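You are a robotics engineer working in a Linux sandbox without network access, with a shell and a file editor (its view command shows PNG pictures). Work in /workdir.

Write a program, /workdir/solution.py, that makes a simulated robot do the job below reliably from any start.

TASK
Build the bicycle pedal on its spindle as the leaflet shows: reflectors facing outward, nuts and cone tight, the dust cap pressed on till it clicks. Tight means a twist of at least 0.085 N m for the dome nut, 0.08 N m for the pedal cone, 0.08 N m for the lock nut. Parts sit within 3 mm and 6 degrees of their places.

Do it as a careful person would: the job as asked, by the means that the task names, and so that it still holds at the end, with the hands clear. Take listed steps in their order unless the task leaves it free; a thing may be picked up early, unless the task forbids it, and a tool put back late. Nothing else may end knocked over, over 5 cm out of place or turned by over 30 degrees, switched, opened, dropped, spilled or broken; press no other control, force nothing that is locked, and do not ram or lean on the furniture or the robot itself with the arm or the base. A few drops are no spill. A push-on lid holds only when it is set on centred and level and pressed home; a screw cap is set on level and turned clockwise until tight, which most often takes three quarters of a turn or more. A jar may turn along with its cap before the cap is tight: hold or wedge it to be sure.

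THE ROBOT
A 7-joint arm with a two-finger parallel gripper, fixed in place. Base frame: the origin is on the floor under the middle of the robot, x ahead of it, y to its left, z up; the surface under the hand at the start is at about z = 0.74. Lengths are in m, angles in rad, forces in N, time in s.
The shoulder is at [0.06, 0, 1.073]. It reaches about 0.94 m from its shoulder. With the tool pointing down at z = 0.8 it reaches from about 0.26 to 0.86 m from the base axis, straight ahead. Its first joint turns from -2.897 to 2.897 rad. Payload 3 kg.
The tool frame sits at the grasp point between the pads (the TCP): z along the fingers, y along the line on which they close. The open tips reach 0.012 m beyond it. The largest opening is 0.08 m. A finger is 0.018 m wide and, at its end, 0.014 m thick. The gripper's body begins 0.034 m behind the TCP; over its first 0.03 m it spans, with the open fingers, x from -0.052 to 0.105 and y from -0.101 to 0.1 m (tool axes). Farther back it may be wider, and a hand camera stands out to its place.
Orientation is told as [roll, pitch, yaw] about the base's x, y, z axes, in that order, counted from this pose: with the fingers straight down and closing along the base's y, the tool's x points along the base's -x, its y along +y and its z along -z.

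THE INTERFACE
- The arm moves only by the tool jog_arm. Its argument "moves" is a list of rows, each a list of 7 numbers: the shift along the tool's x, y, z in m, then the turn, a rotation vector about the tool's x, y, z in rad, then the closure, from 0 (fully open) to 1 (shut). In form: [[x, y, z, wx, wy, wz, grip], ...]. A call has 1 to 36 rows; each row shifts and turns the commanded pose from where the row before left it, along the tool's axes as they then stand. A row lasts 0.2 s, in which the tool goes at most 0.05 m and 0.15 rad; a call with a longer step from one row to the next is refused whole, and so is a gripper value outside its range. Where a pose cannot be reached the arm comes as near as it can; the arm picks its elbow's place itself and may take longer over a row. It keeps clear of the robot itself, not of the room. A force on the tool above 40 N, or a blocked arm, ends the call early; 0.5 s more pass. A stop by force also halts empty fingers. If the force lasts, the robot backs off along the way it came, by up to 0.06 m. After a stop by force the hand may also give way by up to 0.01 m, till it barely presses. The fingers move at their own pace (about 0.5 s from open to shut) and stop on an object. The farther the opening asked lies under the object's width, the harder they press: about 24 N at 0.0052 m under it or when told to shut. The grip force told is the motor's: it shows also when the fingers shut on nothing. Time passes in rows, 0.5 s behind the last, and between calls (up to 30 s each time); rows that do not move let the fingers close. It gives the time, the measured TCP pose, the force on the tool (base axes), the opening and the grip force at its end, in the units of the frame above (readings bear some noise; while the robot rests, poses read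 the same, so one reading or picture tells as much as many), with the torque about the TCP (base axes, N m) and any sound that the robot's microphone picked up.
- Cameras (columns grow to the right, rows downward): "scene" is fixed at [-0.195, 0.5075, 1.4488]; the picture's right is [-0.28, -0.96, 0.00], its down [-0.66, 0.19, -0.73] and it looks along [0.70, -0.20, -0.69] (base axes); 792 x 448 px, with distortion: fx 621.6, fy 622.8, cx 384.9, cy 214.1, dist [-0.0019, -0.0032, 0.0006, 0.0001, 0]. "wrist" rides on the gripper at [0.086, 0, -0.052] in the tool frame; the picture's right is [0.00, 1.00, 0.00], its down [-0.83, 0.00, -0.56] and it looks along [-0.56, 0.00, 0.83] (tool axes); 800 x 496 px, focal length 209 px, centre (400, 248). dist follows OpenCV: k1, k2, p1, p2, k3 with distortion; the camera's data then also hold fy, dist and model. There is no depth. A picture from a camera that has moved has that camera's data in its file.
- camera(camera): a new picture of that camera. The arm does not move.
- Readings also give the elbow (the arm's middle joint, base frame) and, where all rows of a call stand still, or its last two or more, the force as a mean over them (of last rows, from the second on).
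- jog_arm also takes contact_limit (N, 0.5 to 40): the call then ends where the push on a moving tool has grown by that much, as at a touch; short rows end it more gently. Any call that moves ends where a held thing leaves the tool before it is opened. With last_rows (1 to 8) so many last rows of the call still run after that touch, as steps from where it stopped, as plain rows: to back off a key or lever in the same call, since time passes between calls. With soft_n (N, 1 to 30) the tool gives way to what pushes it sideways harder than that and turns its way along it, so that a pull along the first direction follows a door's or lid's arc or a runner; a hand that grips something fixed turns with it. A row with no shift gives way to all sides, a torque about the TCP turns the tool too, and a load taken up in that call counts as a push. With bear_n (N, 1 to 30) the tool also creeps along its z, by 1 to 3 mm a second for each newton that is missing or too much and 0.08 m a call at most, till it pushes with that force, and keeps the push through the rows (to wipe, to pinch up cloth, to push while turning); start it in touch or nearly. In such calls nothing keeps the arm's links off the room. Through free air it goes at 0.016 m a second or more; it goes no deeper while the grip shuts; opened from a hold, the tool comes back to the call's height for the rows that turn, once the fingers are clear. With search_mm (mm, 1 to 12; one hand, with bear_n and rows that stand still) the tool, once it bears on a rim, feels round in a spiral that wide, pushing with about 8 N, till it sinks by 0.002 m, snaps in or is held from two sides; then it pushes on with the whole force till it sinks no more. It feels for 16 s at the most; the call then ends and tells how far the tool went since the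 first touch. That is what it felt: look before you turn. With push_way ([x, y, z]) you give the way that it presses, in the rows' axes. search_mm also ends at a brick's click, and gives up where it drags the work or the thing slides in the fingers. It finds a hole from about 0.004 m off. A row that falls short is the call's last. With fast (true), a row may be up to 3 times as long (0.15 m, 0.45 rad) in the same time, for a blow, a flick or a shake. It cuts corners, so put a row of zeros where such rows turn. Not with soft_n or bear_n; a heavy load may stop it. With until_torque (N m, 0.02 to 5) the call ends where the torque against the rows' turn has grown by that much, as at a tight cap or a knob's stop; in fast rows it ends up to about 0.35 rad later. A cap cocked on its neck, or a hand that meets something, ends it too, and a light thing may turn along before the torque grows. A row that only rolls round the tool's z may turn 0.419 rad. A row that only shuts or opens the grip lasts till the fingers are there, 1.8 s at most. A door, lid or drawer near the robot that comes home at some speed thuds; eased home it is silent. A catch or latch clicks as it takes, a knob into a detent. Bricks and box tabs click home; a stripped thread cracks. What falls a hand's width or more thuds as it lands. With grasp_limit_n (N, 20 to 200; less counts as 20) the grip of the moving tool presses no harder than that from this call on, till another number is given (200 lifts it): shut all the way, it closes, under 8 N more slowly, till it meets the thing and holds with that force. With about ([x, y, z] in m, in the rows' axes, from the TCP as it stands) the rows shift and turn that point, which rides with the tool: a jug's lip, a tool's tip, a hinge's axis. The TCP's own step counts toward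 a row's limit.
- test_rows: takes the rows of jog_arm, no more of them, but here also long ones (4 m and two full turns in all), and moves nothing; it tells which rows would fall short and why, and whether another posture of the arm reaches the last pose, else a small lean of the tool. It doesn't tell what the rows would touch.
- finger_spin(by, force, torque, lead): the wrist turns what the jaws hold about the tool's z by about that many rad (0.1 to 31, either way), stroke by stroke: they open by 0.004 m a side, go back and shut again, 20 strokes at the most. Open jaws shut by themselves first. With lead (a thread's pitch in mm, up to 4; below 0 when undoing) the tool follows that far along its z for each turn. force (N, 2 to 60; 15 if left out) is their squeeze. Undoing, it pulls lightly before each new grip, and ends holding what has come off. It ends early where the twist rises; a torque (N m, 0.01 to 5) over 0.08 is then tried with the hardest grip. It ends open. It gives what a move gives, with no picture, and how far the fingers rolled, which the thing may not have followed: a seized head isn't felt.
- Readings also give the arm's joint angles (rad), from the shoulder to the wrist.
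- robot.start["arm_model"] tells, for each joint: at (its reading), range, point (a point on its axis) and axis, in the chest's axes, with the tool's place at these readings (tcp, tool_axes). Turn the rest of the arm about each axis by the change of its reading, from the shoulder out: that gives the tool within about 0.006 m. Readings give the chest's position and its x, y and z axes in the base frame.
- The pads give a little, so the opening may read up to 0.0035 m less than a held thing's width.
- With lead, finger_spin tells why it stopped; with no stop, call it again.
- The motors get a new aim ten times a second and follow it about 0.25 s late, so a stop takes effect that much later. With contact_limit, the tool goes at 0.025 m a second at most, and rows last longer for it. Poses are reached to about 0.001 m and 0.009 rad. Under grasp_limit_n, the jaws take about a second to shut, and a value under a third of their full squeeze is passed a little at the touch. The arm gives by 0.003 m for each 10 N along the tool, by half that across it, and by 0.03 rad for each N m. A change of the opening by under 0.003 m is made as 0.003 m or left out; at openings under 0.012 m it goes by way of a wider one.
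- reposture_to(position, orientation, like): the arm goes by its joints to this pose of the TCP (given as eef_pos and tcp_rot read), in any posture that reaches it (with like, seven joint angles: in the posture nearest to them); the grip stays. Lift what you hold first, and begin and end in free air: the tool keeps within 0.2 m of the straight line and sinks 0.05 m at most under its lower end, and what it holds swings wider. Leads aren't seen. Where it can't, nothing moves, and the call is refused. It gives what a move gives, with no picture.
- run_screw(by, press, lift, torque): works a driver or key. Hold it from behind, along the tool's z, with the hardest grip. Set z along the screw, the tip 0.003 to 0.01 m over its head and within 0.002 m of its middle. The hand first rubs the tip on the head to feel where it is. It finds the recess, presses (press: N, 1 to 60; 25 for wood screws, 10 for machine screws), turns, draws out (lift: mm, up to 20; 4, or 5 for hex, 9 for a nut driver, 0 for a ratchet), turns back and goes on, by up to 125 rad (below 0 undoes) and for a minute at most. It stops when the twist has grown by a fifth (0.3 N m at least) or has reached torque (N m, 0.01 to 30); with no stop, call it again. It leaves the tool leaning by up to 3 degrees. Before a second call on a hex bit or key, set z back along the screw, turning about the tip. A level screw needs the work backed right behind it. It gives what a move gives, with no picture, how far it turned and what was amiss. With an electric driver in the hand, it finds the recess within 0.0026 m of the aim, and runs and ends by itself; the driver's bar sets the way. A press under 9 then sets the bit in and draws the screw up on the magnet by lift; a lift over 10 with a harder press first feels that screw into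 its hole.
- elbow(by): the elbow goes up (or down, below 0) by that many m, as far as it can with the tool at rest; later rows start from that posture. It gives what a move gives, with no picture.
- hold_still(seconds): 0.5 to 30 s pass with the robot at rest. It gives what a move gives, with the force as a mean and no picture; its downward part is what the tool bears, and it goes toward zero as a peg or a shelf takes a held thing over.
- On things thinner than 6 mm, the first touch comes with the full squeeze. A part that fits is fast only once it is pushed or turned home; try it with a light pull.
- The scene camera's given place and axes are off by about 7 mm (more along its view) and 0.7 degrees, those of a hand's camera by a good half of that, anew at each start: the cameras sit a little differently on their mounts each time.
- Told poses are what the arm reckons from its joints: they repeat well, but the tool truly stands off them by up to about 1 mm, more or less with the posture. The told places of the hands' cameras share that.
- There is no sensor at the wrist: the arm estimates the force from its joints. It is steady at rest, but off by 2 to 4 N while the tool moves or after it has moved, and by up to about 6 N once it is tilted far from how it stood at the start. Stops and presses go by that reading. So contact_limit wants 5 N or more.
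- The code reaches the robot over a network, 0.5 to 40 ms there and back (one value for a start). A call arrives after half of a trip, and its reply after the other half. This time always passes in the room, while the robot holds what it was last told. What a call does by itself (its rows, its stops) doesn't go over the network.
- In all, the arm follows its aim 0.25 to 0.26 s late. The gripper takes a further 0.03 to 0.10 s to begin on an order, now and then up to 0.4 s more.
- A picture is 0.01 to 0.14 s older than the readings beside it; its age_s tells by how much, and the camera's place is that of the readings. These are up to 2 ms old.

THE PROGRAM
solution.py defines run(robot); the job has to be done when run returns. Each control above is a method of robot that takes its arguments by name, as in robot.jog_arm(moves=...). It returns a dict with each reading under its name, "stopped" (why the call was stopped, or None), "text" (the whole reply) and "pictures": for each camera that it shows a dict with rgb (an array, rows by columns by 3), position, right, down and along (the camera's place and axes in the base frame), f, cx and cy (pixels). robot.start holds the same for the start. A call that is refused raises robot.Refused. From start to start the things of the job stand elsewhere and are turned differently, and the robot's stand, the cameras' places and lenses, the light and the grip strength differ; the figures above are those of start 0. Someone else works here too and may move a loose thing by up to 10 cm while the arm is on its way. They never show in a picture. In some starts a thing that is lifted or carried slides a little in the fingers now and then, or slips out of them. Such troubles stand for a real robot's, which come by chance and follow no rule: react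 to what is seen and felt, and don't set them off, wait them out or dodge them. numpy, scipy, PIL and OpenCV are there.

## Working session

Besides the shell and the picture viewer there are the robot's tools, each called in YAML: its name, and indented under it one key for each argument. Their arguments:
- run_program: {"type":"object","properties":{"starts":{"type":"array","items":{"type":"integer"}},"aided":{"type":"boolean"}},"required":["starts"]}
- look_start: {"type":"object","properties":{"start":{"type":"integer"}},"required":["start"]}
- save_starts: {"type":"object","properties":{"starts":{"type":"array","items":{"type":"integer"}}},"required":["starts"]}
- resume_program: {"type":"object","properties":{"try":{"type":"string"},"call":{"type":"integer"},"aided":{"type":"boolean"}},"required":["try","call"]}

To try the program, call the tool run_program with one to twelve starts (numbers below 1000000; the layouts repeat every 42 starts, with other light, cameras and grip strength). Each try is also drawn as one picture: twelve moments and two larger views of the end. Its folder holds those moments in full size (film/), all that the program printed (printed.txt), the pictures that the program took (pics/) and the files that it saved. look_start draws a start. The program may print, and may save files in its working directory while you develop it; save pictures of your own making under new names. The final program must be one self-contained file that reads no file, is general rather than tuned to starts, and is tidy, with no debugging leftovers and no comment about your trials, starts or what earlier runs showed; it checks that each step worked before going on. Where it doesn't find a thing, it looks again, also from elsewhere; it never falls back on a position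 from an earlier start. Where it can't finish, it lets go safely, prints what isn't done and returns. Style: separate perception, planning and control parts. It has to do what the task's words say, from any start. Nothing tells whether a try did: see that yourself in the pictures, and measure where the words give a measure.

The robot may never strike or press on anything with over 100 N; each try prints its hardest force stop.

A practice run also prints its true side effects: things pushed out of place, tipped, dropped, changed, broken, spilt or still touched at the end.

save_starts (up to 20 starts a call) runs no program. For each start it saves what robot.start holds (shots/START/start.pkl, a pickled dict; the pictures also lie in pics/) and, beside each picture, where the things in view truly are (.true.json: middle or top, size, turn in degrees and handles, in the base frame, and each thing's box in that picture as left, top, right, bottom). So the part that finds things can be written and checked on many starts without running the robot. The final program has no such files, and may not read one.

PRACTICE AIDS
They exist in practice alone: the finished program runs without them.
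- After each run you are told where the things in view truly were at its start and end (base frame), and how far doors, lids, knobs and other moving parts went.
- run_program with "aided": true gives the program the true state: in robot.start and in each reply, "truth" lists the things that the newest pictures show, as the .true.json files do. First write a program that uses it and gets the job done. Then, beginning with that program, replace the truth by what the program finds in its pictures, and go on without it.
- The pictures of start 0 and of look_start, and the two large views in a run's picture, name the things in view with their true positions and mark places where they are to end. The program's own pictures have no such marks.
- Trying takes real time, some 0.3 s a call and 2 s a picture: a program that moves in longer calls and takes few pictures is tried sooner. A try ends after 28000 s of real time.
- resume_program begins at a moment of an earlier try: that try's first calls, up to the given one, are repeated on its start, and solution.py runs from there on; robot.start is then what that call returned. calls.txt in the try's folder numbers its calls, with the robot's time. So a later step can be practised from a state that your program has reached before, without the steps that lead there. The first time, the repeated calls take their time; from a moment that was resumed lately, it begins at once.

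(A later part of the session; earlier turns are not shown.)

```bash
cd /workdir; cat src/b_fitting.py src/c_search.py
```

```text
# ======================================================================================
# Perception
# ======================================================================================

class View:
    """A picture with its camera. For the hand camera, also the tool's pose and the jaws' opening."""

    def __init__(self, picture, mount=None, gap=None):
        self.image = np.ascontiguousarray(picture["rgb"], np.uint8)
        self.focal = np.array([picture["f"], picture.get("fy", picture["f"])])
        self.centre = np.array([picture["cx"], picture["cy"]]) - 0.5
        axes = np.array([picture["right"], picture["down"], picture["along"]]).T
        self.camera = make_pose(axes, 1000 * np.asarray(picture["position"]))
        self.hand = []
        if mount is not None:
            self.tool = self.camera @ inv(CAMERA_MOUNT)
            self.camera = self.tool @ mount
            self.hand = [(hand_shape(round(gap)), self.tool)]

    @property
    def eye(self):
        return self.camera[:3, 3]

    def project(self, points):
        local = (points - self.eye) @ self.camera[:3, :3]
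        return local[..., :2] / local[..., 2:].clip(min=1e-3) * self.focal + self.centre

    def frames(self, pixels, border=3):
        return ((pixels >= border) & (pixels < np.array(self.image.shape[1::-1]) - 1 - border)).all(-1)

    def blocked(self, points, things):
        hidden = np.zeros(len(points), bool)
        for shape, pose in [*self.hand, *things]:
            back = inv(pose)
            hidden |= shape.hides(carry(back, points), carry(back, self.eye), grow=0.5)
        return hidden

    def silhouettes(self, things):
        """The picture's mask of the hand and the things."""
        mask = np.zeros(self.image.shape[:2], np.uint8)
        for shape, pose in [*self.hand, *things]:
            for points in shape.wireframes:
                points = carry(pose, points)
                points = points[(points - self.eye) @ self.camera[:3, 2] > 2]
                if len(points) > 2:
                    cv2.fillConvexPoly(mask, cv2.convexHull(self.project(points).round().astype(np.int32)), 1)
        return cv2.dilate(mask, np.ones((5, 5)))

    def model_edges(self, shape, pose, things=()):
        """The edge points of a shape that this view can show, their pixels and the edges' normals there."""
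        eye = carry(inv(pose), self.eye)
        local, tangents = shape.edges(eye)
        points = carry(pose, local)
        pixels = self.project(points)
        along = self.project(carry(pose, local + 0.1 * tangents)) - pixels
        normals = along[:, ::-1] * [1, -1] / norm(along, axis=1, keepdims=True).clip(min=1e-9)
        shown = self.frames(pixels) & ~shape.hides(local, eye) & ~self.blocked(points, things)
        return points[shown], pixels[shown], normals[shown]

    def nearest_edges(self, pixels, normals, reach):
        """How far along each normal the picture has an edge, and how distinct that is (0 to 1)."""
        steps = np.arange(-reach - 2, reach + 2.01, 0.25)
        sideways = normals[:, ::-1] * [-1, 1]
        profile = 0
        for offset in (-0.8, 0, 0.8):
            places = (pixels + offset * sideways)[:, None] + steps[:, None] * normals[:, None]
            profile += cv2.remap(self.image, places.astype(np.float32), None, cv2.INTER_CUBIC,
                                 borderMode=cv2.BORDER_REPLICATE) / np.float32(3)
        slope = 4 * norm(gaussian_filter1d(profile, 2.0, axis=1, order=1), axis=2)
        before, middle, after, steps = slope[:, :-2], slope[:, 1:-1], slope[:, 2:], steps[1:-1]
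        peaks = (middle >= before) & (middle > after) & (middle > 3) & (abs(steps) <= reach)
        merit = peaks * np.sqrt(middle) * np.exp(-0.72 * (steps / reach) ** 2)
        best = np.arange(len(pixels)), merit.argmax(1)
        a, b, c = before[best], middle[best], after[best]
        offsets = steps[best[1]] + 0.125 * (a - c) / np.minimum(a - 2 * b + c, -1e-6)
        return offsets.clip(-reach, reach), peaks[best] * b ** 2 / (b ** 2 + 100)


def nudged(pose, step):
    """The pose shifted along, and turned about, the base's axes at its own origin."""
    return shift(*(pose[:3, 3] + step[:3])) @ turn(*step[3:]) @ shift(*-pose[:3, 3]) @ pose


def edge_equations(view, shape, pose, things, reach):
    """Edge misses in pixels, their weights, and their derivatives by the shape's and the camera's pose."""
    points, pixels, normals = view.model_edges(shape, pose, things)
    if len(points) == 0:
        return np.zeros(0), np.zeros(0), np.zeros((0, 12))
    misses, weights = view.nearest_edges(pixels, normals, reach)
    local = carry(inv(view.camera), points)
    across = normals * view.focal / local[:, 2:]
    by_local = np.c_[across, -(across * local[:, :2]).sum(1) / local[:, 2]]
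    by_point = by_local @ view.camera[:3, :3].T
    return misses, weights, np.c_[by_point, np.cross(points - pose[:3, 3], by_point),
                                  -by_local, -np.cross(local, by_local)]


def robust_step(misses, weights, slopes, reach, sigma, so_far):
    """The parameter step that best explains the edge misses, held back by a prior of the given spread."""
    step = np.zeros(len(sigma))
    for _ in range(5):
        trust = weights / (1 + ((misses - slopes @ step) / (reach / 4)) ** 2) / (reach / 2) ** 2
        normal = (slopes.T * trust) @ slopes + np.diag(sigma ** -2.0)
        step = np.linalg.solve(normal, (slopes.T * trust) @ misses - so_far / sigma ** 2)
    return step


ON_TABLE = np.array([20, 20, 0.02, 1e-5, 1e-5, 0.5])
ROUND_ABOUT = np.c_[np.r_[polygon(2, 6), polygon(4, 12)], np.zeros(18)]
FINE, COARSE = (2.5, 2, 1.5, 1.5), (6, 5, 4, 3, 2.5, 2, 1.5, 1.5)


def fit_pose(shape, guess, views, sigma=ON_TABLE, reaches=FINE, things=(), axes=np.eye(3), pivot=np.eye(4)):
    """Pulls a shape's edges onto those of the pictures.

    sigma is the guess's spread along axes, and about axes through the shape's own point pivot.
    """
    basis = np.kron(np.eye(2), axes)
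    total = np.zeros(6)
    for reach in (*reaches, None):
        pose = nudged(guess @ pivot, basis @ total) @ inv(pivot)
        if reach is None:
            return pose
        misses, weights, slopes = map(np.concatenate, zip(*(edge_equations(v, shape, pose, things, reach)
                                                            for v in views)))
        slopes[:, 3:6] -= np.cross((pose @ pivot - pose)[:3, 3], slopes[:, :3])
        total += robust_step(misses, weights, slopes[:, :6] @ basis, reach, np.asarray(sigma, float), total)


def agreement(shape, pose, views, things=()):
    """The share of a shape's edges that the pictures show where they should be (0 to 1)."""
    misses, weights, _ = map(np.concatenate, zip(*(edge_equations(v, shape, pose, things, 1.5) for v in views)))
    return np.sum(np.sqrt(weights) * np.exp(-(misses / 0.8) ** 2)) / max(len(misses), 25)


def best_of(results):
    return max(results, key=lambda result: result[-1], default=(None, 0.0))


def best_fit(shape, guesses, views, sigma, things=(), restarts=(), **how):
    """The pose that agrees best, and its agreement.

    A fit may catch on a neighbouring edge, so the best ones are begun anew, shifted by each of the restarts.
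    """
    def fitted(guess, reaches):
        pose = fit_pose(shape, guess, views, sigma, reaches, things, **how)
        return pose, agreement(shape, pose, views, things)

    def leaders(count):
        return [pose for pose, _ in sorted(results, key=lambda result: -result[1])[:count]]

    results = [fitted(guess, reaches) for guess in guesses for reaches in ((5, 3.5, 2.5), (2.5, 2))]
    results += [fitted(shift(*restart) @ pose, (2.5, 2)) for pose in leaders(2) for restart in restarts]
    return best_of(fitted(pose, FINE) for pose in leaders(4))


def fit_mount(stand, mount, views, reaches, swing):
    """Pulls the stand's pose and the hand camera's mount onto the views; returns both, and their agreement."""
    sigma = np.array([20, 20, 0.02, 1e-5, 1e-5, 0.5, 10, 10, 10, swing, swing, swing])
    total = np.zeros(12)
    for reach in (*reaches, None):
        pose, true_mount = nudged(stand, total[:6]), mount @ shift(*total[6:9]) @ turn(*total[9:])
        for view in views:
            view.camera = view.tool @ true_mount
        if reach is None:
            return pose, true_mount, agreement(STAND, pose, views)
        misses, weights, slopes = map(np.concatenate, zip(*(edge_equations(v, STAND, pose, (), reach)
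                                                            for v in views)))
        total += robust_step(misses, weights, slopes, reach, sigma, total)


def calibrate(stand, near, far):
    """Finds the stand's pose and the hand camera's true mount together, from views round the stand and from afar."""
    guesses = [CAMERA_MOUNT @ shift(x, y, z) for x in (-4, 0, 4) for y in (-4, 0, 4) for z in (-7, 0, 7)]
    rough = sorted((fit_mount(stand, mount, near, (5, 4, 3, 2.5), 3e-4) for mount in guesses), key=lambda r: -r[2])
    stand, mount, _ = best_of(fit_mount(*result[:2], near, (3, 2.5, 2, 1.5), 0.002) for result in rough[:4])
    return fit_mount(stand, mount, near + far, (2.5, 2, 2, 1.5, 1.5, 1.5), 0.01)


TABLE_RGB = np.array([101, 130, 110], np.float32)
SOFTNESS = (0.05, 0.05, 0.12)
# Ranges of redness, yellowness and brightness, in a picture that is balanced on the green of the table.
COLOURS = {
    "table": [((-0.34, -0.14), (0.07, 0.27), (0.4, 1.7))],
    "steel": [((-0.11, 0.07), (-0.07, 0.11), (0.76, 9))],
    "black": [((-0.25, 0.15), (-0.07, 0.25), (-1, 0.38)), ((-0.11, 0.08), (-0.06, 0.11), (-1, 0.8))],
    "dark steel": [((-0.25, 0.15), (-0.07, 0.25), (-1, 0.42)), ((-0.11, 0.08), (-0.08, 0.11), (-1, 1.1))],
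    "blue": [((-0.2, -0.03), (-0.28, -0.06), (0.2, 0.9))],
    "wood": [((0.13, 0.37), (0.16, 0.44), (0.35, 1.7))],
    "brass": [((-0.08, 0.33), (0.4, 1.0), (0.2, 9))],
    "pale brass": [((0.02, 0.2), (0.06, 0.33), (0.8, 9))],
    "orange": [((0.38, 1.5), (0.3, 1.2), (0.2, 9))],
}


def table_rgb(views):
    pixels = np.concatenate([view.image[::3, ::3].reshape(-1, 3) for view in views])
    red, green, blue = (pixels + np.float32(4)).T
    greenish = pixels[(green > 1.13 * red) & (green > 1.1 * blue)]
    return np.median(greenish, axis=0).astype(np.float32) if len(greenish) > 100 else TABLE_RGB


def colour_map(image, colour):
    """How surely each pixel of a balanced picture has that colour (0 to 1)."""
    red, green, blue = cv2.split(image)
    level = (red + green + blue) / 3
    features = (red - green) / (level + 12), (green - blue) / (level + 12), level / float(TABLE_RGB.mean())
    return np.max([np.min([np.minimum(value - low, high - value) / soft + 0.5
                           for value, (low, high), soft in zip(features, ranges, SOFTNESS)], axis=0)
                   for ranges in COLOURS[colour]], axis=0).clip(0, 1)


def grid(centre, radius, step):
    span = np.arange(-radius, radius + step / 2, step)
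    return np.stack([*np.meshgrid(span, span, indexing="ij"), np.zeros((len(span),) * 2)], -1) + centre


class Evidence:
    """Views that are asked together which colour a point in the room has. Screens are left out of them."""

    def __init__(self, views, screens=()):
        self.views = views
        self.clear = [1 - view.silhouettes(screens) for view in views]
        self.gains = {mounted: TABLE_RGB / table_rgb([view for view in views if bool(view.hand) == mounted])
                      for mounted in {bool(view.hand) for view in views}}
        self.maps = {}

    def readings(self, colour, points):
        """For each view, how surely a table of points has the colour, and how well the view shows them."""
        if colour not in self.maps:
            maps = (colour_map(view.image * self.gains[bool(view.hand)], colour) for view in self.views)
            self.maps[colour] = [np.dstack([255 * sure * clear, 255 * clear]).astype(np.uint8)
                                 for sure, clear in zip(maps, self.clear)]
        points = points.astype(np.float32)
        for view, layers in zip(self.views, self.maps[colour]):
            local = cv2.transform(points, inv(view.camera)[:3])
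            depth = local[..., 2].clip(min=1)
            columns, rows = (local[..., i] / depth * float(view.focal[i]) + float(view.centre[i]) for i in (0, 1))
            sure, shown = cv2.split(cv2.remap(layers, columns, rows, cv2.INTER_LINEAR) / np.float32(255))
            yield sure, shown, float(view.focal[0]) / depth.clip(min=150)

    def share(self, colour, points):
        """The share of the views that show the points in the colour; sharper views count more."""
        total, weight = 0, 0.05
        for sure, shown, sharpness in self.readings(colour, points):
            total, weight = total + sure * sharpness, weight + shown * sharpness
        return total / weight

    def ever(self, colour, points):
        """How surely any one view shows the points in the colour."""
        return np.max([sure * (sharpness > 0.3) for sure, _, sharpness in self.readings(colour, points)], axis=0)

    def peaks(self, colour, centre, radius, size, least):
        """Places on the level of centre where a patch of about that size has the colour, the surest first."""
        points = grid(centre, radius, size / 4)
        level = cv2.GaussianBlur(self.share(colour, points) ** 2, (0, 0), 1.2)
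        found = (level == cv2.dilate(level, np.ones((7, 7)))) & (level > least)
        return points[found][np.argsort(-level[found])]

    def match(self, pattern, poses):
        """How well a pattern of (points, colour, weight) fits at each of the poses."""
        return sum(weight * (self.share(colour, points @ poses[:, :3, :3].swapaxes(1, 2) + poses[:, None, :3, 3])
                             ** 2).mean(1) for points, colour, weight in pattern)

    def search(self, pattern, centre, radius, yaws, rounds=3):
        """The best upright pose of a pattern near centre, and its match."""
        yaws, step = np.array(yaws, float), radius / 3
        spread = np.ptp(yaws) / max(len(yaws) - 1, 1)
        for _ in range(rounds):
            places = grid(centre, radius, step).reshape(-1, 3)
            poses = np.repeat([turn(z=yaw) for yaw in yaws], len(places), axis=0)
            poses[:, :3, 3] = np.tile(places, (len(yaws), 1))
            scores = self.match(pattern, poses)
            best = poses[scores.argmax()]
            centre, radius, step, spread = best[:3, 3], step, step / 2, spread / 2
            yaws = np.unique(yaw_of(best) + spread * np.arange(-2, 3))
        return best, scores.max()


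def probes(shape, pose, near, far, count=70, tops_only=False):
    """Points over the ground whose distance from a shape lies in a range; inside, it is below zero."""
    corners = carry(pose, shape.skeleton)
    low, high = corners.min(0) - max(far, 0), corners.max(0) + max(far, 0)
    points = np.random.default_rng(0).uniform(np.r_[low[:2], max(low[2], 0)], high, (40000, 3))
    distances = shape.distance(carry(inv(pose), points))
    points = points[(distances > near) & (distances < far)]
    if tops_only:
        points = points[shape.distance(carry(inv(pose), points + [0, 0, 2.5])) > 0]
    return points[:count]


def rim(corners, margin, z=0.0, count=12):
    """Points round a rectangle, a margin outside it."""
    corners = corners + margin * np.sign(corners - corners.mean(0))
    points = np.concatenate([np.linspace(a, b, count, endpoint=False) for a, b in zip(corners, np.roll(corners, 1, 0))])
    return np.c_[points, np.full(len(points), z)]


def stand_pattern():
    return [(probes(STAND, np.eye(4), -2, -0.5, tops_only=True), "blue", 0.5), (rim(STAND_BASE, -5, 7), "blue", 0.5),
            (rim(STAND_BASE, 8), "blue", -1.0), (rim(STAND_BASE, 12), "table", 0.3)]


def tray_pattern():
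    pattern = [(rim(TRAY_BOARD, -7, 9.5), "wood", 0.7), (rim(TRAY_BOARD, 8), "wood", -0.7)]
    for kind, place in TRAY_PLACES[2:]:
        pattern.append((probes(kind.shape, place, -9, -0.5, 30), kind.colour, 0.3))
    return pattern


def leaflet_pattern():
    across, up = np.meshgrid(np.linspace(-202, 202, 16), [0.03, 0.2, 0.5, 0.8, 0.97])
    sheet = np.c_[across.ravel(), 165 * up.ravel(), 265 * up.ravel()]
    front = np.c_[across[0], np.full(16, -10), np.zeros(16)]
    sides = np.array([[222 * side, y, 0] for side in SIDES for y in (-10, 0, 10, 20)])
    return [(sheet, "steel", 0.3), (sheet[:16], "steel", 0.3), (sheet, "table", -1.0), (sheet[:16], "table", -0.5),
            (front, "table", 0.4), (sides, "table", 0.3)]


STAND_PATTERN, TRAY_PATTERN, LEAFLET_PATTERN = stand_pattern(), tray_pattern(), leaflet_pattern()


def on_table(point):
    return np.array([point[0], point[1], TABLE_Z])


def find_work(evidence, centre, radius):
    """The poses of the pedal's tray, within a radius of centre, and of the stand beside it; or None."""
    seeds = evidence.peaks("wood", on_table(centre) + [0, 0, 10], radius, 80, 0.1)[:8]
    tray, match = best_of(evidence.search(TRAY_PATTERN, on_table(seed), 75, ALL_ROUND, 4) for seed in seeds)
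    if match < 0.55:
        return None
    seeds = evidence.peaks("blue", on_table(tray[:3, 3]) + [0, 0, 12], 330, 50, 0.05)[:5]
    stand, match = best_of(evidence.search(STAND_PATTERN, on_table(seed), 30, ALL_ROUND[:12], 4) for seed in seeds)
    return (tray, stand) if match > 0.45 else None


def refined(evidence, pattern, pose):
    return evidence.search(pattern, pose[:3, 3], 12, yaw_of(pose) + np.arange(-2, 3) * 0.04)[0]


def follow_tray(tray, views):
    """The tray's pose: as it was, unless the views bear out another one nearby much better."""
    rough = Evidence(views).search(TRAY_PATTERN, tray[:3, 3], 120, yaw_of(tray) + np.arange(-4, 5) * 0.15, 5)[0]
    poses = [fit_pose(TRAY, guess, views, ON_TABLE, COARSE) for guess in (tray, rough)]
    scores = [agreement(TRAY, pose, views) for pose in poses]
    return poses[int(scores[1] > scores[0] + 0.1)] if max(scores) > 0.3 else tray


def find_leaflet(evidence, stand):
    """The leaflet stands behind the work and faces the robot."""
    yaws = bearing_of(stand[:3, 3]) - pi / 2 + np.arange(-9, 10) * pi / 18
    seeds = grid(stand[:3, 3], 280, 140).reshape(-1, 3)
    rough = sorted((evidence.search(LEAFLET_PATTERN, seed, 60, yaws, 1) for seed in seeds), key=lambda pair: -pair[1])
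    return best_of(evidence.search(LEAFLET_PATTERN, pose[:3, 3], 45, yaw_of(pose) + np.arange(-2, 3) * 0.08, 4)
                   for pose, _ in rough[:3])[0]


def own_points(kind, pose):
    """Points that have a part's colour from wherever they are seen. Upright steel faces only mirror the table."""
    points = probes(kind.shape, pose, -99, -0.8, 400, tops_only=kind.colour == "steel")
    return points[norm(carry(inv(pose), points)[:, :2], axis=1) > kind.bore][:70]


@lru_cache
def part_pattern(kind, rest):
    pose = kind.rests[rest]
    return [(own_points(kind, pose), kind.colour, 1.0), (probes(kind.shape, pose, 2, 5), kind.colour, -1.0)]


def surroundings(shape, pose, margin=9.0):
    """Points on the table a margin outside a shape's footprint."""
    footprint, ways = carry(pose, shape.skeleton)[:, :2], polygon(1, 32)
    return np.c_[footprint[(ways @ footprint.T).argmax(1)] + margin * ways, np.full(32, TABLE_Z)]


def lookalikes(kind, pose):
    """The poses in which a part fills about the same room."""
    if kind.period < 2 * pi and tilt_of(pose) < 1:
        return [pose]
    middle = shift(*kind.shape.middle)
    spins = QUARTERS[::1 if kind is TREAD_KIND else 2] if kind.period == 2 * pi else (0,)
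    flips = (np.eye(4), turn(x=pi)) if kind in (TREAD_KIND, DOME_KIND, CONE_KIND, CAP_KIND) else (np.eye(4),)
    poses = [pose @ middle @ turn(z=spin) @ flip @ inv(middle) for flip in flips for spin in spins]
    return poses if tilt_of(pose) > 1 else poses[:len(spins)]


def settle(kind, guesses, views, screens, restarts=ROUND_ABOUT):
    """The pose of a resting part that the nearest views bear out best, and its agreement with them."""
    middle = carry(guesses[0], [kind.shape.middle])
    views = [view for view in views if view.frames(view.project(middle), 8)[0] and not view.blocked(middle, screens)[0]]
    views = sorted(views, key=lambda view: norm(view.eye - middle))[:4]
    if not views:
        return guesses[0], 0.0
    standing = tilt_of(guesses[0]) < 0.5
    sigma = ON_TABLE * [1, 1, 1, 1, 1, 1e-4 if standing and not kind.period else 1]
    if kind is REFLECTOR_KIND and standing:
        sigma = np.array([5, 5, 0.02, 0.01, 0.01, 0.15])
    return best_fit(kind.shape, guesses, views, sigma, screens, restarts, pivot=shift(*kind.shape.middle))


def sightings(evidence, kind, rests, seed, screens):
    """(pose, merit) for each way of resting in which a part of that kind may be near the seed."""
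    for rest in rests:
        period = kind.period if rest == 0 else 2 * pi
        yaws = np.arange(0, period - 0.01, pi / 12) if period else [0]
        footprint = norm(carry(kind.rests[rest], kind.shape.skeleton)[:, :2], axis=1).max()
        pose, match = evidence.search(part_pattern(kind, rest), seed, 0.8 * footprint, yaws, 4)
        pose = pose @ kind.rests[rest]
        around = surroundings(kind.shape, pose)
        covered = np.any([shape.distance(carry(inv(at), around + [0, 0, 2])) < 5 for shape, at in screens], axis=0)
        bare = np.maximum(evidence.ever("table", around[None])[0], covered).mean()
        if match > 0.2 and bare > 0.55:
            pose, score = settle(kind, lookalikes(kind, pose), evidence.views, screens, ROUND_ABOUT[::3])
            yield pose, match + score - 0.6 * (1 - bare)


def find_parts(views, parts, centre, screens, any_way):
    """Gives each of the lost parts the best sighting of its kind on the table, if there is a convincing one."""
    evidence, found = Evidence(views, screens), []
    for colour in sorted({part.kind.colour for part in parts}):
        seeds = evidence.peaks(colour, on_table(centre) + [0, 0, 5], 520, 12, 0.1)
        if len(seeds):
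            seeds = seeds[evidence.share("table", seeds[:, None] + np.c_[polygon(32, 16), [-5] * 16]).mean(1) > 0.25]
        for kind in {part.kind.name: part.kind for part in parts if part.kind.colour == colour}.values():
            rests = range(len(kind.rests) if any_way else 1)
            found += [(kind, *sighting) for seed in seeds
                      for sighting in sightings(evidence, kind, rests, on_table(seed), screens)]
    taken = []
    for kind, pose, merit in sorted(found, key=lambda sighting: -sighting[2]):
        part = next((part for part in parts if part.lost and part.kind is kind), None)
        middle = carry(pose, kind.shape.middle)
        if merit > 0.85 and part and all(shape.distance(carry(inv(at), middle)) > 4 for shape, at in taken):
            part.pose, part.lost, part.place = pose, False, None
            taken.append((kind.shape, pose))
            note('found', kind.name, ps(pose), '%.2f' % merit)  #D


SEEN, SEATED = 0.42, 0.6
FRAME_PLAY = np.array([0.7, 0.7, 0.3, 0.008, 0.008, 0.04])


def hold_at_rest(kind, pose, view, screens):
    """The pose, in the tool frame, of a part that the jaws have just closed on, centred and perhaps squared."""
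    axis = kind.shape.middle * [0, 0, 1]
    centred = view.tool @ shift(y=-carry(inv(view.tool) @ pose, axis)[1]) @ inv(view.tool) @ pose
    guesses = [centred]
    if kind.period and tilt_of(pose) < 0.3:
        askew = heading_of(view.tool) - yaw_of(pose)
        guesses.append(centred @ turn(z=wrap(askew, pi / 3 if kind is LOCK_NUT_KIND else pi / 2)))
    axes = turn(z=heading_of(view.tool))[:3, :3]
    rocking = 0.02 if kind is REFLECTOR_KIND else 0.005
    sigma = [1.5, 0.3, 0.02, 0.005, rocking, 0.1 if kind.period else 1e-4]
    seen, score = best_fit(kind.shape, guesses, [view], sigma, screens, np.outer(np.arange(-5, 6), axes[:, 0]),
                           axes=axes, pivot=shift(*axis))
    note('  at rest: off', (inv(view.tool) @ pose)[:2, 3].round(1), 'change', (inv(view.tool) @ (seen - centred))[:3, 3].round(2), np.degrees(rotvec(seen @ inv(centred))).round(1), '%.2f' % score)  #D
    return inv(view.tool) @ seen


def hold_in_flight(kind, hold, view, screens):
    """The hold anew: in the fingers a part may slide down, and a long one may swing between them."""
    long = kind.tall or kind is PLATE_KIND
    sigma = [0.15 + 2 * abs(view.tool[2, 0]), 0.15, 2.0, 0.005, 0.03 if long else 0.005, 0.04 if kind.period else 1e-4]
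    guesses = [view.tool @ shift(z=4 + slide) @ turn(y=swing) @ shift(z=-4) @ hold
               for slide in np.arange(0, 9, 1.5) for swing in ((0, -0.1, 0.1) if long else (0,))]
    how = dict(things=screens, axes=view.tool[:3, :3], pivot=shift(*carry(inv(hold), [0, 0, 4])))
    kept = fit_pose(kind.shape, view.tool @ hold, [view], sigma, **how)
    seen, score = best_fit(kind.shape, guesses, [view], sigma, **how)
    seen = seen if score > agreement(kind.shape, kept, [view], screens) + 0.04 else kept
    note('  in flight: change', (inv(view.tool) @ seen - hold)[:3, 3].round(2), np.degrees(rotvec(inv(view.tool) @ seen @ inv(hold))).round(1), '%.2f %.2f <- %.2f' % (score, agreement(kind.shape, kept, [view]), agreement(kind.shape, view.tool @ hold, [view])))  #D
    return inv(view.tool) @ seen


def colour_shares(evidence, colour, points, screens=()):
    """For each view, the share of those points that are in plain sight which have the colour."""
    shares = []
    for view, (sure, _, _) in zip(evidence.views, evidence.readings(colour, points[None])):
        free = ~view.blocked(points, screens)
        shares.append(sure[0] @ free / max(free.sum(), 5))
    return np.array(shares)


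def fit_seated(kind, seat, views, screens):
    """The pose of a part that is in its seat, or askew or stuck over it; and how surely it is there (0 to 1)."""
    evidence = Evidence(views)
    if kind is REFLECTOR_KIND:
        top = np.array([[x, y, 57.5] for x in (0, 1.5, 3) for y in (-3, 0, 3)])
        shares = [colour_shares(evidence, kind.colour, carry(seat, top + [0, 0, rise])).min() for rise in range(30)]
        note('  orange', np.round(shares[:14:2], 2))  #D
        return seat @ shift(z=max(0, np.argmax(np.r_[shares, 0] < 0.5) - 7)), shares[0]
    points = own_points(kind, np.eye(4))
    if kind is RACE_KIND:
        poses = [seat @ shift(z=rise) for rise in np.arange(0, TABLE_Z + SPINDLE_TIP - seat[2, 3] - 15, 3)]
        return seat, min(1, 10 * max(colour_shares(evidence, kind.colour, carry(pose, points), screens).min() for pose in poses))
    spins = {TREAD_KIND: np.arange(-4, 5) * 0.14, LOCK_NUT_KIND: np.arange(4) * pi / 12}.get(kind, (0,))
    sigma = [0.4, 0.4, 1.0, 0.005, 0.005, 0.08 if kind.period else 1e-4]
    down = best_fit(kind.shape, [seat @ turn(z=spin) for spin in spins], views, sigma, screens)
    stuck = best_fit(kind.shape, [seat @ upright(0, 0, rise, spin) for rise in np.arange(2, 13, 2) for spin in spins[::2]],
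                     views, sigma, screens)
    pose, score = stuck if stuck[1] > down[1] + 0.05 else down
    note('  edges %.2f %.2f' % (down[1], stuck[1]), colour_shares(evidence, kind.colour, carry(pose, points), screens).round(2))  #D
    return pose, (score + min(1, colour_shares(evidence, kind.colour, carry(pose, points), screens).mean() / 0.7)) / 2
```

```bash
cd /workdir; cat src/d_planning.py src/e_arm.py
```

```text
# ======================================================================================
# Planning
# ======================================================================================

UPPER_ARM, FOREARM, HAND_LENGTH, WRIST_OFFSET = 326.6, 392.8, 207.0, 88.0
TWIST_RANGE, LEAST_BEND = (-2.0, 3.55), -0.25
SPARE_GAP = 14.0
CRUISE = 98.0
LOOKOUT_Z = 1065.0


def outward_of(tool):
    """The direction away from the shoulder and across the fingers, in the tool frame."""
    way = (tool[:3, 3] - SHOULDER) @ tool[:3, :2]
    return way / norm(way)


def wrist_of(tool):
    return carry(tool, [*(-WRIST_OFFSET * outward_of(tool)), -HAND_LENGTH])


def reach_left(tool):
    return UPPER_ARM + FOREARM - norm(wrist_of(tool) - SHOULDER)


def forearm_of(wrist):
    """The direction from the wrist to the elbow, with the elbow up."""
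    span = min(norm(SHOULDER - wrist), UPPER_ARM + FOREARM)
    way = (SHOULDER - wrist) / norm(SHOULDER - wrist)
    up = np.array([0, 0, 1]) - way[2] * way
    cosine = (FOREARM ** 2 - UPPER_ARM ** 2 + span ** 2) / (2 * span * FOREARM)
    return cosine * way + np.sqrt(max(1 - cosine ** 2, 0)) * up / norm(up)


def reachable(tool, spare=4.0):
    x, y = outward_of(tool)
    twists = twist_of(tool), twist_of(tool) + wrap(np.arctan2(-y, -x) - twist_of(tool))
    forearm = -forearm_of(wrist_of(tool)) @ tool[:3, :3]
    return (reach_left(tool) >= spare and norm(tool[:2, 3]) > 290
            and np.arctan2(forearm[:2] @ [x, y], forearm[2]) > LEAST_BEND
            and TWIST_RANGE[0] <= min(twists) and max(twists) <= TWIST_RANGE[1])


def drawn_in(tool, spare=8.0):
    """The pose, brought toward the shoulder as far as the arm's length demands."""
    inward = upright(0, 0, 0, bearing_of(tool[:3, 3]))[:3, 0] * -2
    while reach_left(tool) < spare:
        tool = shift(*inward) @ tool
    return tool


def arm_balls(tool):
    """Centres and radii of balls that fill the wrist and the forearm, whose motor and bar lie on the left."""
    wrist, outward = wrist_of(tool), tool[:3, :2] @ outward_of(tool)
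    left, back = np.cross(outward, tool[:3, 2]), forearm_of(wrist)
    balls = [(carry(tool, [0, 0, -z]), 48) for z in (125, 160, 200, 245)]
    balls += [(wrist + 44 * outward, 50), (wrist, 50), (wrist + 42 * left, 54), (wrist + 84 * left, 54)]
    balls += [(wrist + 80 * left + along * back, 42) for along in (45, 85, 125, 165)]
    balls += [(wrist + along * back, 62) for along in (200, 245, 290, 340, 390)]
    return tuple(map(np.array, zip(*balls)))


def gap_between(shape, pose, other, other_pose):
    apart = norm(carry(pose, shape.middle) - carry(other_pose, other.middle)) - shape.radius - other.radius
    if apart > 25:
        return apart
    relative = inv(other_pose) @ pose
    return min(other.distance(carry(relative, shape.skeleton)).min(),
               shape.distance(carry(inv(relative), other.skeleton)).min())


def clearances(tool, gap, obstacles, load=()):
    """How far the hand, the arm and the load stay from each obstacle, and the hand's body from the table."""
    bodies = [(hand_shape(round(gap)), tool), (CAMERA_HOUSING, tool), *((shape, tool @ hold) for shape, hold in load)]
    centres, radii = arm_balls(tool)
    body = np.r_[hand_shape(0).corners[0], hand_shape(0).corners[1], CAMERA_HOUSING.corners[0]]
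    found = [carry(tool, body)[:, 2].min() - TABLE_Z]
    for shape, pose in obstacles:
        links = (shape.distance(carry(inv(pose), centres)) - radii).min()
        found.append(min(links, *(gap_between(*body, shape, pose) for body in bodies)))
    return np.array(found)


def crowding(distances, wanted=15.0):
    """A cost that grows as obstacles come nearer than wanted, and steeply once they touch."""
    return np.sum((1 - distances / wanted).clip(min=0) ** 2) + 10 * np.sum((2.5 - distances).clip(min=0))


def ranked(options, extra_cost, limit):
    """(cost, option) pairs under a limit, the cheapest first, once extra_cost, which is slow to find, is added."""
    heap = [(cost, index, False, option) for index, (cost, option) in enumerate(options)]
    heapify(heap)
    while heap and heap[0][0] < limit:
        cost, index, complete, option = heappop(heap)
        if complete:
            yield cost, option
        else:
            heappush(heap, (cost + extra_cost(option), index, True, option))


def twist_cost(tool):
    return 0.3 * ((twist_of(tool) - TWIST_MIDDLE) / TWIST_SPAN) ** 4


def lean_cost(lean):
    return abs(lean) + 2 * lean ** 2


def between(start, goal, share):
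    swivel = swivel_between(start, goal)
    spin = rotvec(inv(start) @ turn(z=-swivel) @ goal)
    return nudged(start, share * np.r_[(goal - start)[:3, 3], 0, 0, swivel]) @ turn(*(share * spin))


def path_length(start, goal, stride, sweep):
    """Into how many steps of at most stride and sweep the way between two poses divides."""
    swivel = swivel_between(start, goal)
    spin = norm(rotvec(inv(start) @ turn(z=-swivel) @ goal))
    return max(1, int(np.ceil(max(norm((goal - start)[:3, 3]) / stride, (abs(swivel) + spin) / sweep) - 1e-6)))


def route(start, goal, gap, obstacles, load=()):
    """Waypoints up, across and down to the goal, at the lowest height that clears everything."""
    best, most = None, -np.inf
    hang = max([TIP] + [-carry(goal @ hold, shape.skeleton)[:, 2].min() + goal[2, 3] for shape, hold in load])
    lowest = max(start[2, 3], goal[2, 3], TABLE_Z + CRUISE + hang)
    for height in [*np.arange(lowest, 1130, 25), max(lowest, 1130)]:
        a, b = (drawn_in(shift(z=height - pose[2, 3]) @ pose, min(8, reach_left(pose))) for pose in (start, goal))
        count = path_length(a, b, 20, 0.2)
        room = np.inf
        for share in np.arange(count + 1) / count:
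            room = min(room, clearances(between(a, b, share), gap, obstacles, load).min())
            if room < most:
                break
        if room > most:
            best, most = [a, b, goal], room
        if most > 18:
            break
    return best


def tipped_outward(tool, angle):
    """The pose with the fingertips swung away from the shoulder, about the TCP."""
    bearing = bearing_of(tool[:3, 3])
    return nudged(tool, np.r_[0, 0, 0, angle * np.sin(bearing), -angle * np.cos(bearing), 0])


def within_reach(place, heading):
    """The pose, fingers down, that comes nearest to a place."""
    return drawn_in(tool_pose(place * np.r_[[max(1, 330 / norm(place[:2]))] * 2, 1], heading))


def lookout(place, aside=0.0):
    """A pose high over everything, from which a place and its surroundings are seen."""
    bearing = bearing_of(place)
    return within_reach(carry(upright(*place[:2], LOOKOUT_Z, bearing), [-60, aside, 0]), bearing)


def viewpoints(place, twists, obstacles):
    """Free poses that point at a place on the table from close by, one for each twist where there is one."""
    for twist in twists:
        aimed = tool_pose(on_table(place), bearing_of(place) + twist)
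        tools = (tipped_outward(aimed, lean) @ shift(z=-distance)
                 for distance in (130, 190, 260) for lean in (0, 0.15, 0.3, 0.45, 0.6, -0.3))
        yield from islice((tool for tool in tools if reachable(tool) and clearances(tool, OPEN, obstacles).min() > 20), 1)


@dataclass
class Grasp:
    tool: np.ndarray
    width: float


class Room:
    """What there is round the hand: known obstacles, and evidence of where the table is bare."""

    def __init__(self, obstacles, evidence):
        self.obstacles, self.evidence = obstacles, evidence

    def cost(self, tool, width):
        gap = width + SPARE_GAP
        tips = carry(tool, [[x, side * (gap / 2 + y), TIP] for side in SIDES for x in (-11, 0, 11) for y in (0, 8, 16)])
        low = tips[:, 2].min() < TABLE_Z + 15
        tips[:, 2] = TABLE_Z
        unknown = 1 - self.evidence.ever("table", tips[None]).mean()
        return crowding(clearances(tool, gap, self.obstacles)) + 4 * unknown * low

    def free_spots(self, near):
        """Bare places on the table, well away from everything, at three distances from the robot; with their costs."""
        points = grid(on_table(near), 600, 10)
        bare = 10 * cv2.distanceTransform((self.evidence.ever("table", points) > 0.5).astype(np.uint8), cv2.DIST_L2, 3)
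        apart = np.min([shape.distance(carry(inv(pose), points + [0, 0, 5])) for shape, pose in self.obstacles], axis=0)
        cost = 3 * (80 - bare).clip(min=0) + (130 - apart).clip(min=0) + 0.1 * norm(points - near, axis=-1)
        spots = []
        for radius in (480, 590, 690):
            ring = abs(norm(points[..., :2], axis=-1) - radius) < 45
            spots.append((cost[ring].min() / 50, points[ring][cost[ring].argmin()]))
        return [(cost - min(cost for cost, _ in spots), spot) for cost, spot in spots]


def fitting_grasps(kind, pose, room, use_cost=lambda hold: 0):
    """Grasps of a standing part in holds that suit its fitting, the best first."""
    options = []
    height = max(kind.grip_height, TABLE_Z + TIP + 0.8 - pose[2, 3])
    for heading in kind.headings if tilt_of(pose) < 0.3 else ():
        straight = pose @ tool_pose((0, 0, height), heading)
        for slant in np.arange(0, kind.slant + 1e-6, 0.017):
            tool = tipped_outward(straight, slant)
            if reachable(tool):
                cost = twist_cost(tool) + 5 * slant + 20 * abs(tool[2, 1]) + use_cost(inv(straight) @ pose)
                options.append((cost, Grasp(tool, kind.width)))
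                break
    return (grasp for _, grasp in ranked(options, lambda grasp: room.cost(grasp.tool, grasp.width), 10))


def leaning_grasps(kind, pose):
    """Grasps of a resting part with level jaws and the hand leaning about them, each with its cost."""
    height = kind.shape.skeleton[:, 2].max()
    level = max(height / 2, height - 11)
    point = carry(pose, [0, 0, level if tilt_of(pose) < 2.4 else height - level])
    for heading, width in kind.grips:
        across = pose[:3, :3] @ [-np.sin(heading), np.cos(heading), 0]
        for lean in np.radians(np.arange(-55, 51, 5)) if abs(across[2]) < 0.13 else ():
            tool_at_zero = tool_pose((0, 0, 0), np.arctan2(-across[0], across[1]), lean)
            pad = carry(tool_at_zero, PAD)
            z = max(point[2] - pad[:, 2].mean(), TABLE_Z + 0.8 - pad[:, 2].min())
            touching = pad[abs(pad[:, 2] + z - point[2]) < 3].mean(0)
            for aside in (0, -4, 4):
                tool = shift(*(point - touching + aside * np.cross(across, [0, 0, 1]))[:2], z) @ tool_at_zero
                if reachable(tool):
                    cost = 0.05 * (width - kind.width) + abs(aside) / 4 + 0.2 * (reach_left(tool) < 10)
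                    yield cost + lean_cost(lean) + twist_cost(tool), Grasp(tool, width)


def landings(kind, hold, width, spots, room, overturned):
    """(cost, tool pose) pairs that leave a held part upright at a spot, or an overturned one on its side."""
    level = lean_of(hold[:3, 2])
    level -= np.sign(level) * pi / 2 * overturned
    options = []
    for short in np.unique(np.array([0, 0.5, 1]) * min(kind.steadiness, abs(level))) if abs(level) < 1.4 else ():
        lean = level - np.sign(level) * short
        tool = tool_pose((0, 0, 0), 0, lean)
        foot, tips = carry(tool @ hold, kind.shape.skeleton)[:, 2].min(), carry(tool, PAD)[:, 2].min() - 0.5
        cost = lean_cost(lean) + 2 * short / kind.steadiness + max(foot - tips, 0)
        for (spot_cost, spot), twist in product(spots, np.arange(12) * pi / 6):
            tool = tool_pose(spot - [0, 0, min(foot, tips)], bearing_of(spot) + twist, lean)
            if reachable(tool, 15):
                inward = max(0, -np.cos(twist) * np.sin(lean))
                options.append((cost + spot_cost + twist_cost(tool) + inward, tool))
    return ranked(options, lambda tool: room.cost(tool, width), 30)


def moving_grasps(kind, pose, spots, room):
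    """Grasps to bring a part that is too far away, hemmed in or not upright to one of the spots, the best first."""
    def further_cost(grasp):
        cost = room.cost(grasp.tool, grasp.width)
        ways = landings(kind, inv(grasp.tool) @ pose, grasp.width, spots, room, tilt_of(pose) > 2.4) if cost < 30 else ()
        return cost + next(iter(ways), (np.inf,))[0]

    return (grasp for _, grasp in ranked(leaning_grasps(kind, pose), further_cost, 35))


def hops(kind):
    """Offsets from its seat at which a part is tried, one after the other."""
    yield np.eye(4)
    for size in (0.7, 1.4, 2.1):
        if kind in (FRAME_KIND, PLATE_KIND):
            yield from (turn(z=side * size * 0.035) for side in SIDES)
        yield from (shift(x, y) for x, y in polygon(size, 4 if size < 1 else 6))


# ======================================================================================
# Control
# ======================================================================================

class Unfinished(Exception):
    """The job cannot be finished."""


class Setback(Exception):
    """A step went wrong in a way that another attempt may mend."""


class NoGrasp(Setback):
    """The hand cannot get at a part in the way that is needed."""


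class Dropped(Setback):
    def __str__(self):
        return "the part has left the fingers"


class Arm:
    """Moves the hand to poses in the base frame, keeping track of the pose last commanded."""

    def __init__(self, robot):
        self.robot, self.reading = robot, robot.start
        self.mount = CAMERA_MOUNT
        self.closure = float(np.clip(1 - self.gap / OPEN, 0, 1)) if self.reading["grasp_force"] < 5 else 1.0
        self.offset = np.zeros(3)
        self.aim = self.measured

    @property
    def gap(self):
        return 1000 * self.reading["finger_gap"]

    @property
    def force(self):
        return np.array(self.reading["wrist_force"])

    @property
    def measured(self):
        """The tool's pose by the last reading, shifted into the frame in which the hand camera is told."""
        axes = Rotation.from_euler("xyz", self.reading["tcp_rot"]).as_matrix() @ POINTING_DOWN[:3, :3]
        return make_pose(axes, 1000 * np.array(self.reading["eef_pos"]) + self.offset)

    def call(self, control, **arguments):
        try:
            return getattr(self.robot, control)(**arguments)
        except self.robot.Refused as refusal:
            raise Setback(f"the robot refused a call: {refusal}") from refusal

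    def look(self):
        view = View(self.call("camera", camera="wrist")["pictures"]["wrist"], self.mount, self.gap)
        change = 0.8 * (view.tool - self.measured)[:3, 3]
        self.offset = self.offset + change
        self.aim = shift(*change) @ self.aim
        return view

    def rows_to(self, goals, stride, sweep):
        """Rows that lead straight from goal to goal, and the commanded pose after each."""
        rows, poses = [], [self.aim]
        for goal in goals:
            start = poses[-1]
            count = path_length(start, goal, stride, sweep)
            for share in np.arange(1, count + 1) / count:
                step = inv(poses[-1]) @ between(start, goal, share)
                slide, swing = step[:3, 3].round(1), rotvec(step).round(3)
                rows.append([*map(float, slide / 1000), *map(float, swing), self.closure])
                poses.append(poses[-1] @ shift(*slide) @ turn(*swing))
        return rows, poses

    def can_reach(self, *goals):
        return "every row is in reach" in self.call("test_rows", moves=self.rows_to(goals, 200, 0.6)[0][:36])["text"]

    def raise_elbow(self):
        """The elbow drifts aside as the arm works, while the plans count on its being up."""
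        way = wrist_of(self.aim) - SHOULDER
        aside = (1000 * np.array(self.reading["elbow"]) - SHOULDER) @ [-way[1], way[0], 0] / norm(way[:2])
        if abs(aside) > 60:
            self.reading = self.call("elbow", by=0.2)
            note('  elbow %.0f -> %.0f' % (aside, (1000 * np.array(self.reading["elbow"]) - SHOULDER) @ [-way[1], way[0], 0] / norm(way[:2])), (self.measured - self.aim)[:3, 3].round(1))  #D

    def move(self, *goals, stride=40.0, sweep=0.14, sync=True, **limits):
        """Returns whether the hand came to the last goal without a stop."""
        rows, poses = self.rows_to(goals, stride, sweep)
        for first in range(0, len(rows), 36):
            self.reading = self.call("jog_arm", moves=rows[first:first + 36], **limits)
            stop = self.reading["stopped"]
            if stop:
                self.aim = self.stop_pose(poses[first:first + 37]) if "row's line" in stop else self.measured
                if "left the tool" in stop:
                    raise Dropped
                return False
        self.aim = poses[-1]
        slack = (self.measured - self.aim)[:3, 3]
        self.aim = shift(*(0.3 * slack * (sync and norm(slack) < 1.5))) @ self.aim
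        return True

    def stop_pose(self, poses):
        """After a touch, the commanded pose is that point of the rows' path which lies nearest to the tool."""
        measured, options = self.measured, []
        for start, end in zip(poses, poses[1:]):
            way, rest = (np.r_[step[:3, 3], 100 * rotvec(step)] for step in (inv(start) @ end, inv(start) @ measured))
            share = np.clip(way @ rest / max(way @ way, 1e-9), 0, 1)
            options.append((norm(rest - share * way), between(start, end, share)))
        miss, pose = min(options, key=lambda option: option[0])
        return pose if miss < 3 else measured

    def go(self, *goals, **options):
        """Moves through free air, and makes sure of having arrived."""
        for _ in range(3):
            if not self.move(*goals, goals[-1], **options):
                raise Setback(f"the arm was stopped: {self.reading['stopped']}")
            miss = inv(self.aim) @ self.measured
            if norm(miss[:3, 3]) < 1.6 and norm(rotvec(miss)) < 0.013:
                return
            self.aim, goals = self.measured, goals[-1:]
        if norm(miss[:3, 3]) > 4:
            raise Setback("the arm does not reach its goal")

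    def reach_down(self, goal):
        """Lowers the open hand round a part, gently."""
        for _ in range(2):
            if self.move(goal, goal, goal, stride=4, contact_limit=9):
                break
        if norm((self.measured - goal)[:3, 3]) > 2.5:
            raise Setback("the hand does not come down to the part")

    def jaws(self, gap):
        self.closure = float(np.clip(1 - gap / OPEN, 0, 1))
        self.reading = self.call("jog_arm", moves=[[0.0] * 6 + [self.closure]])

    def roll(self, angle):
        self.move(self.aim @ turn(z=angle), self.aim @ turn(z=angle))

    def strokes(self, count, angle, start):
        """Turns a nut clockwise stroke by stroke, beginning and ending with open jaws at the pose start."""
        def rows(roll, closure):
            return [[0.0] * 6 + [closure]] + [[0.0] * 5 + [roll / 3, closure]] * 3 + [[0.0] * 6 + [closure]]

        for first in range(0, count, 3):
            stroke = rows(angle, 1.0) + rows(-angle, self.closure)
            self.reading = self.call("jog_arm", moves=stroke * min(3, count - first))
            if self.reading["stopped"]:
                self.aim = self.measured
                self.jaws(OPEN * (1 - self.closure))
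            self.go(start)

    def spin(self, start, **how):
        """A stroke of the robot's own nut turning, which ends with open jaws. Returns whether the twist was reached."""
        self.go(start)
        self.reading = self.call("finger_spin", **how)
        self.aim, self.closure = self.measured, float(np.clip(1 - self.gap / OPEN, 0, 1))
        note('  spin', how['torque'], self.reading['text'][self.reading['text'].find('fingers rolled'):][:64].replace('\n', ' '))  #D
        return "twist at the wrist rose" in self.reading["text"]
```

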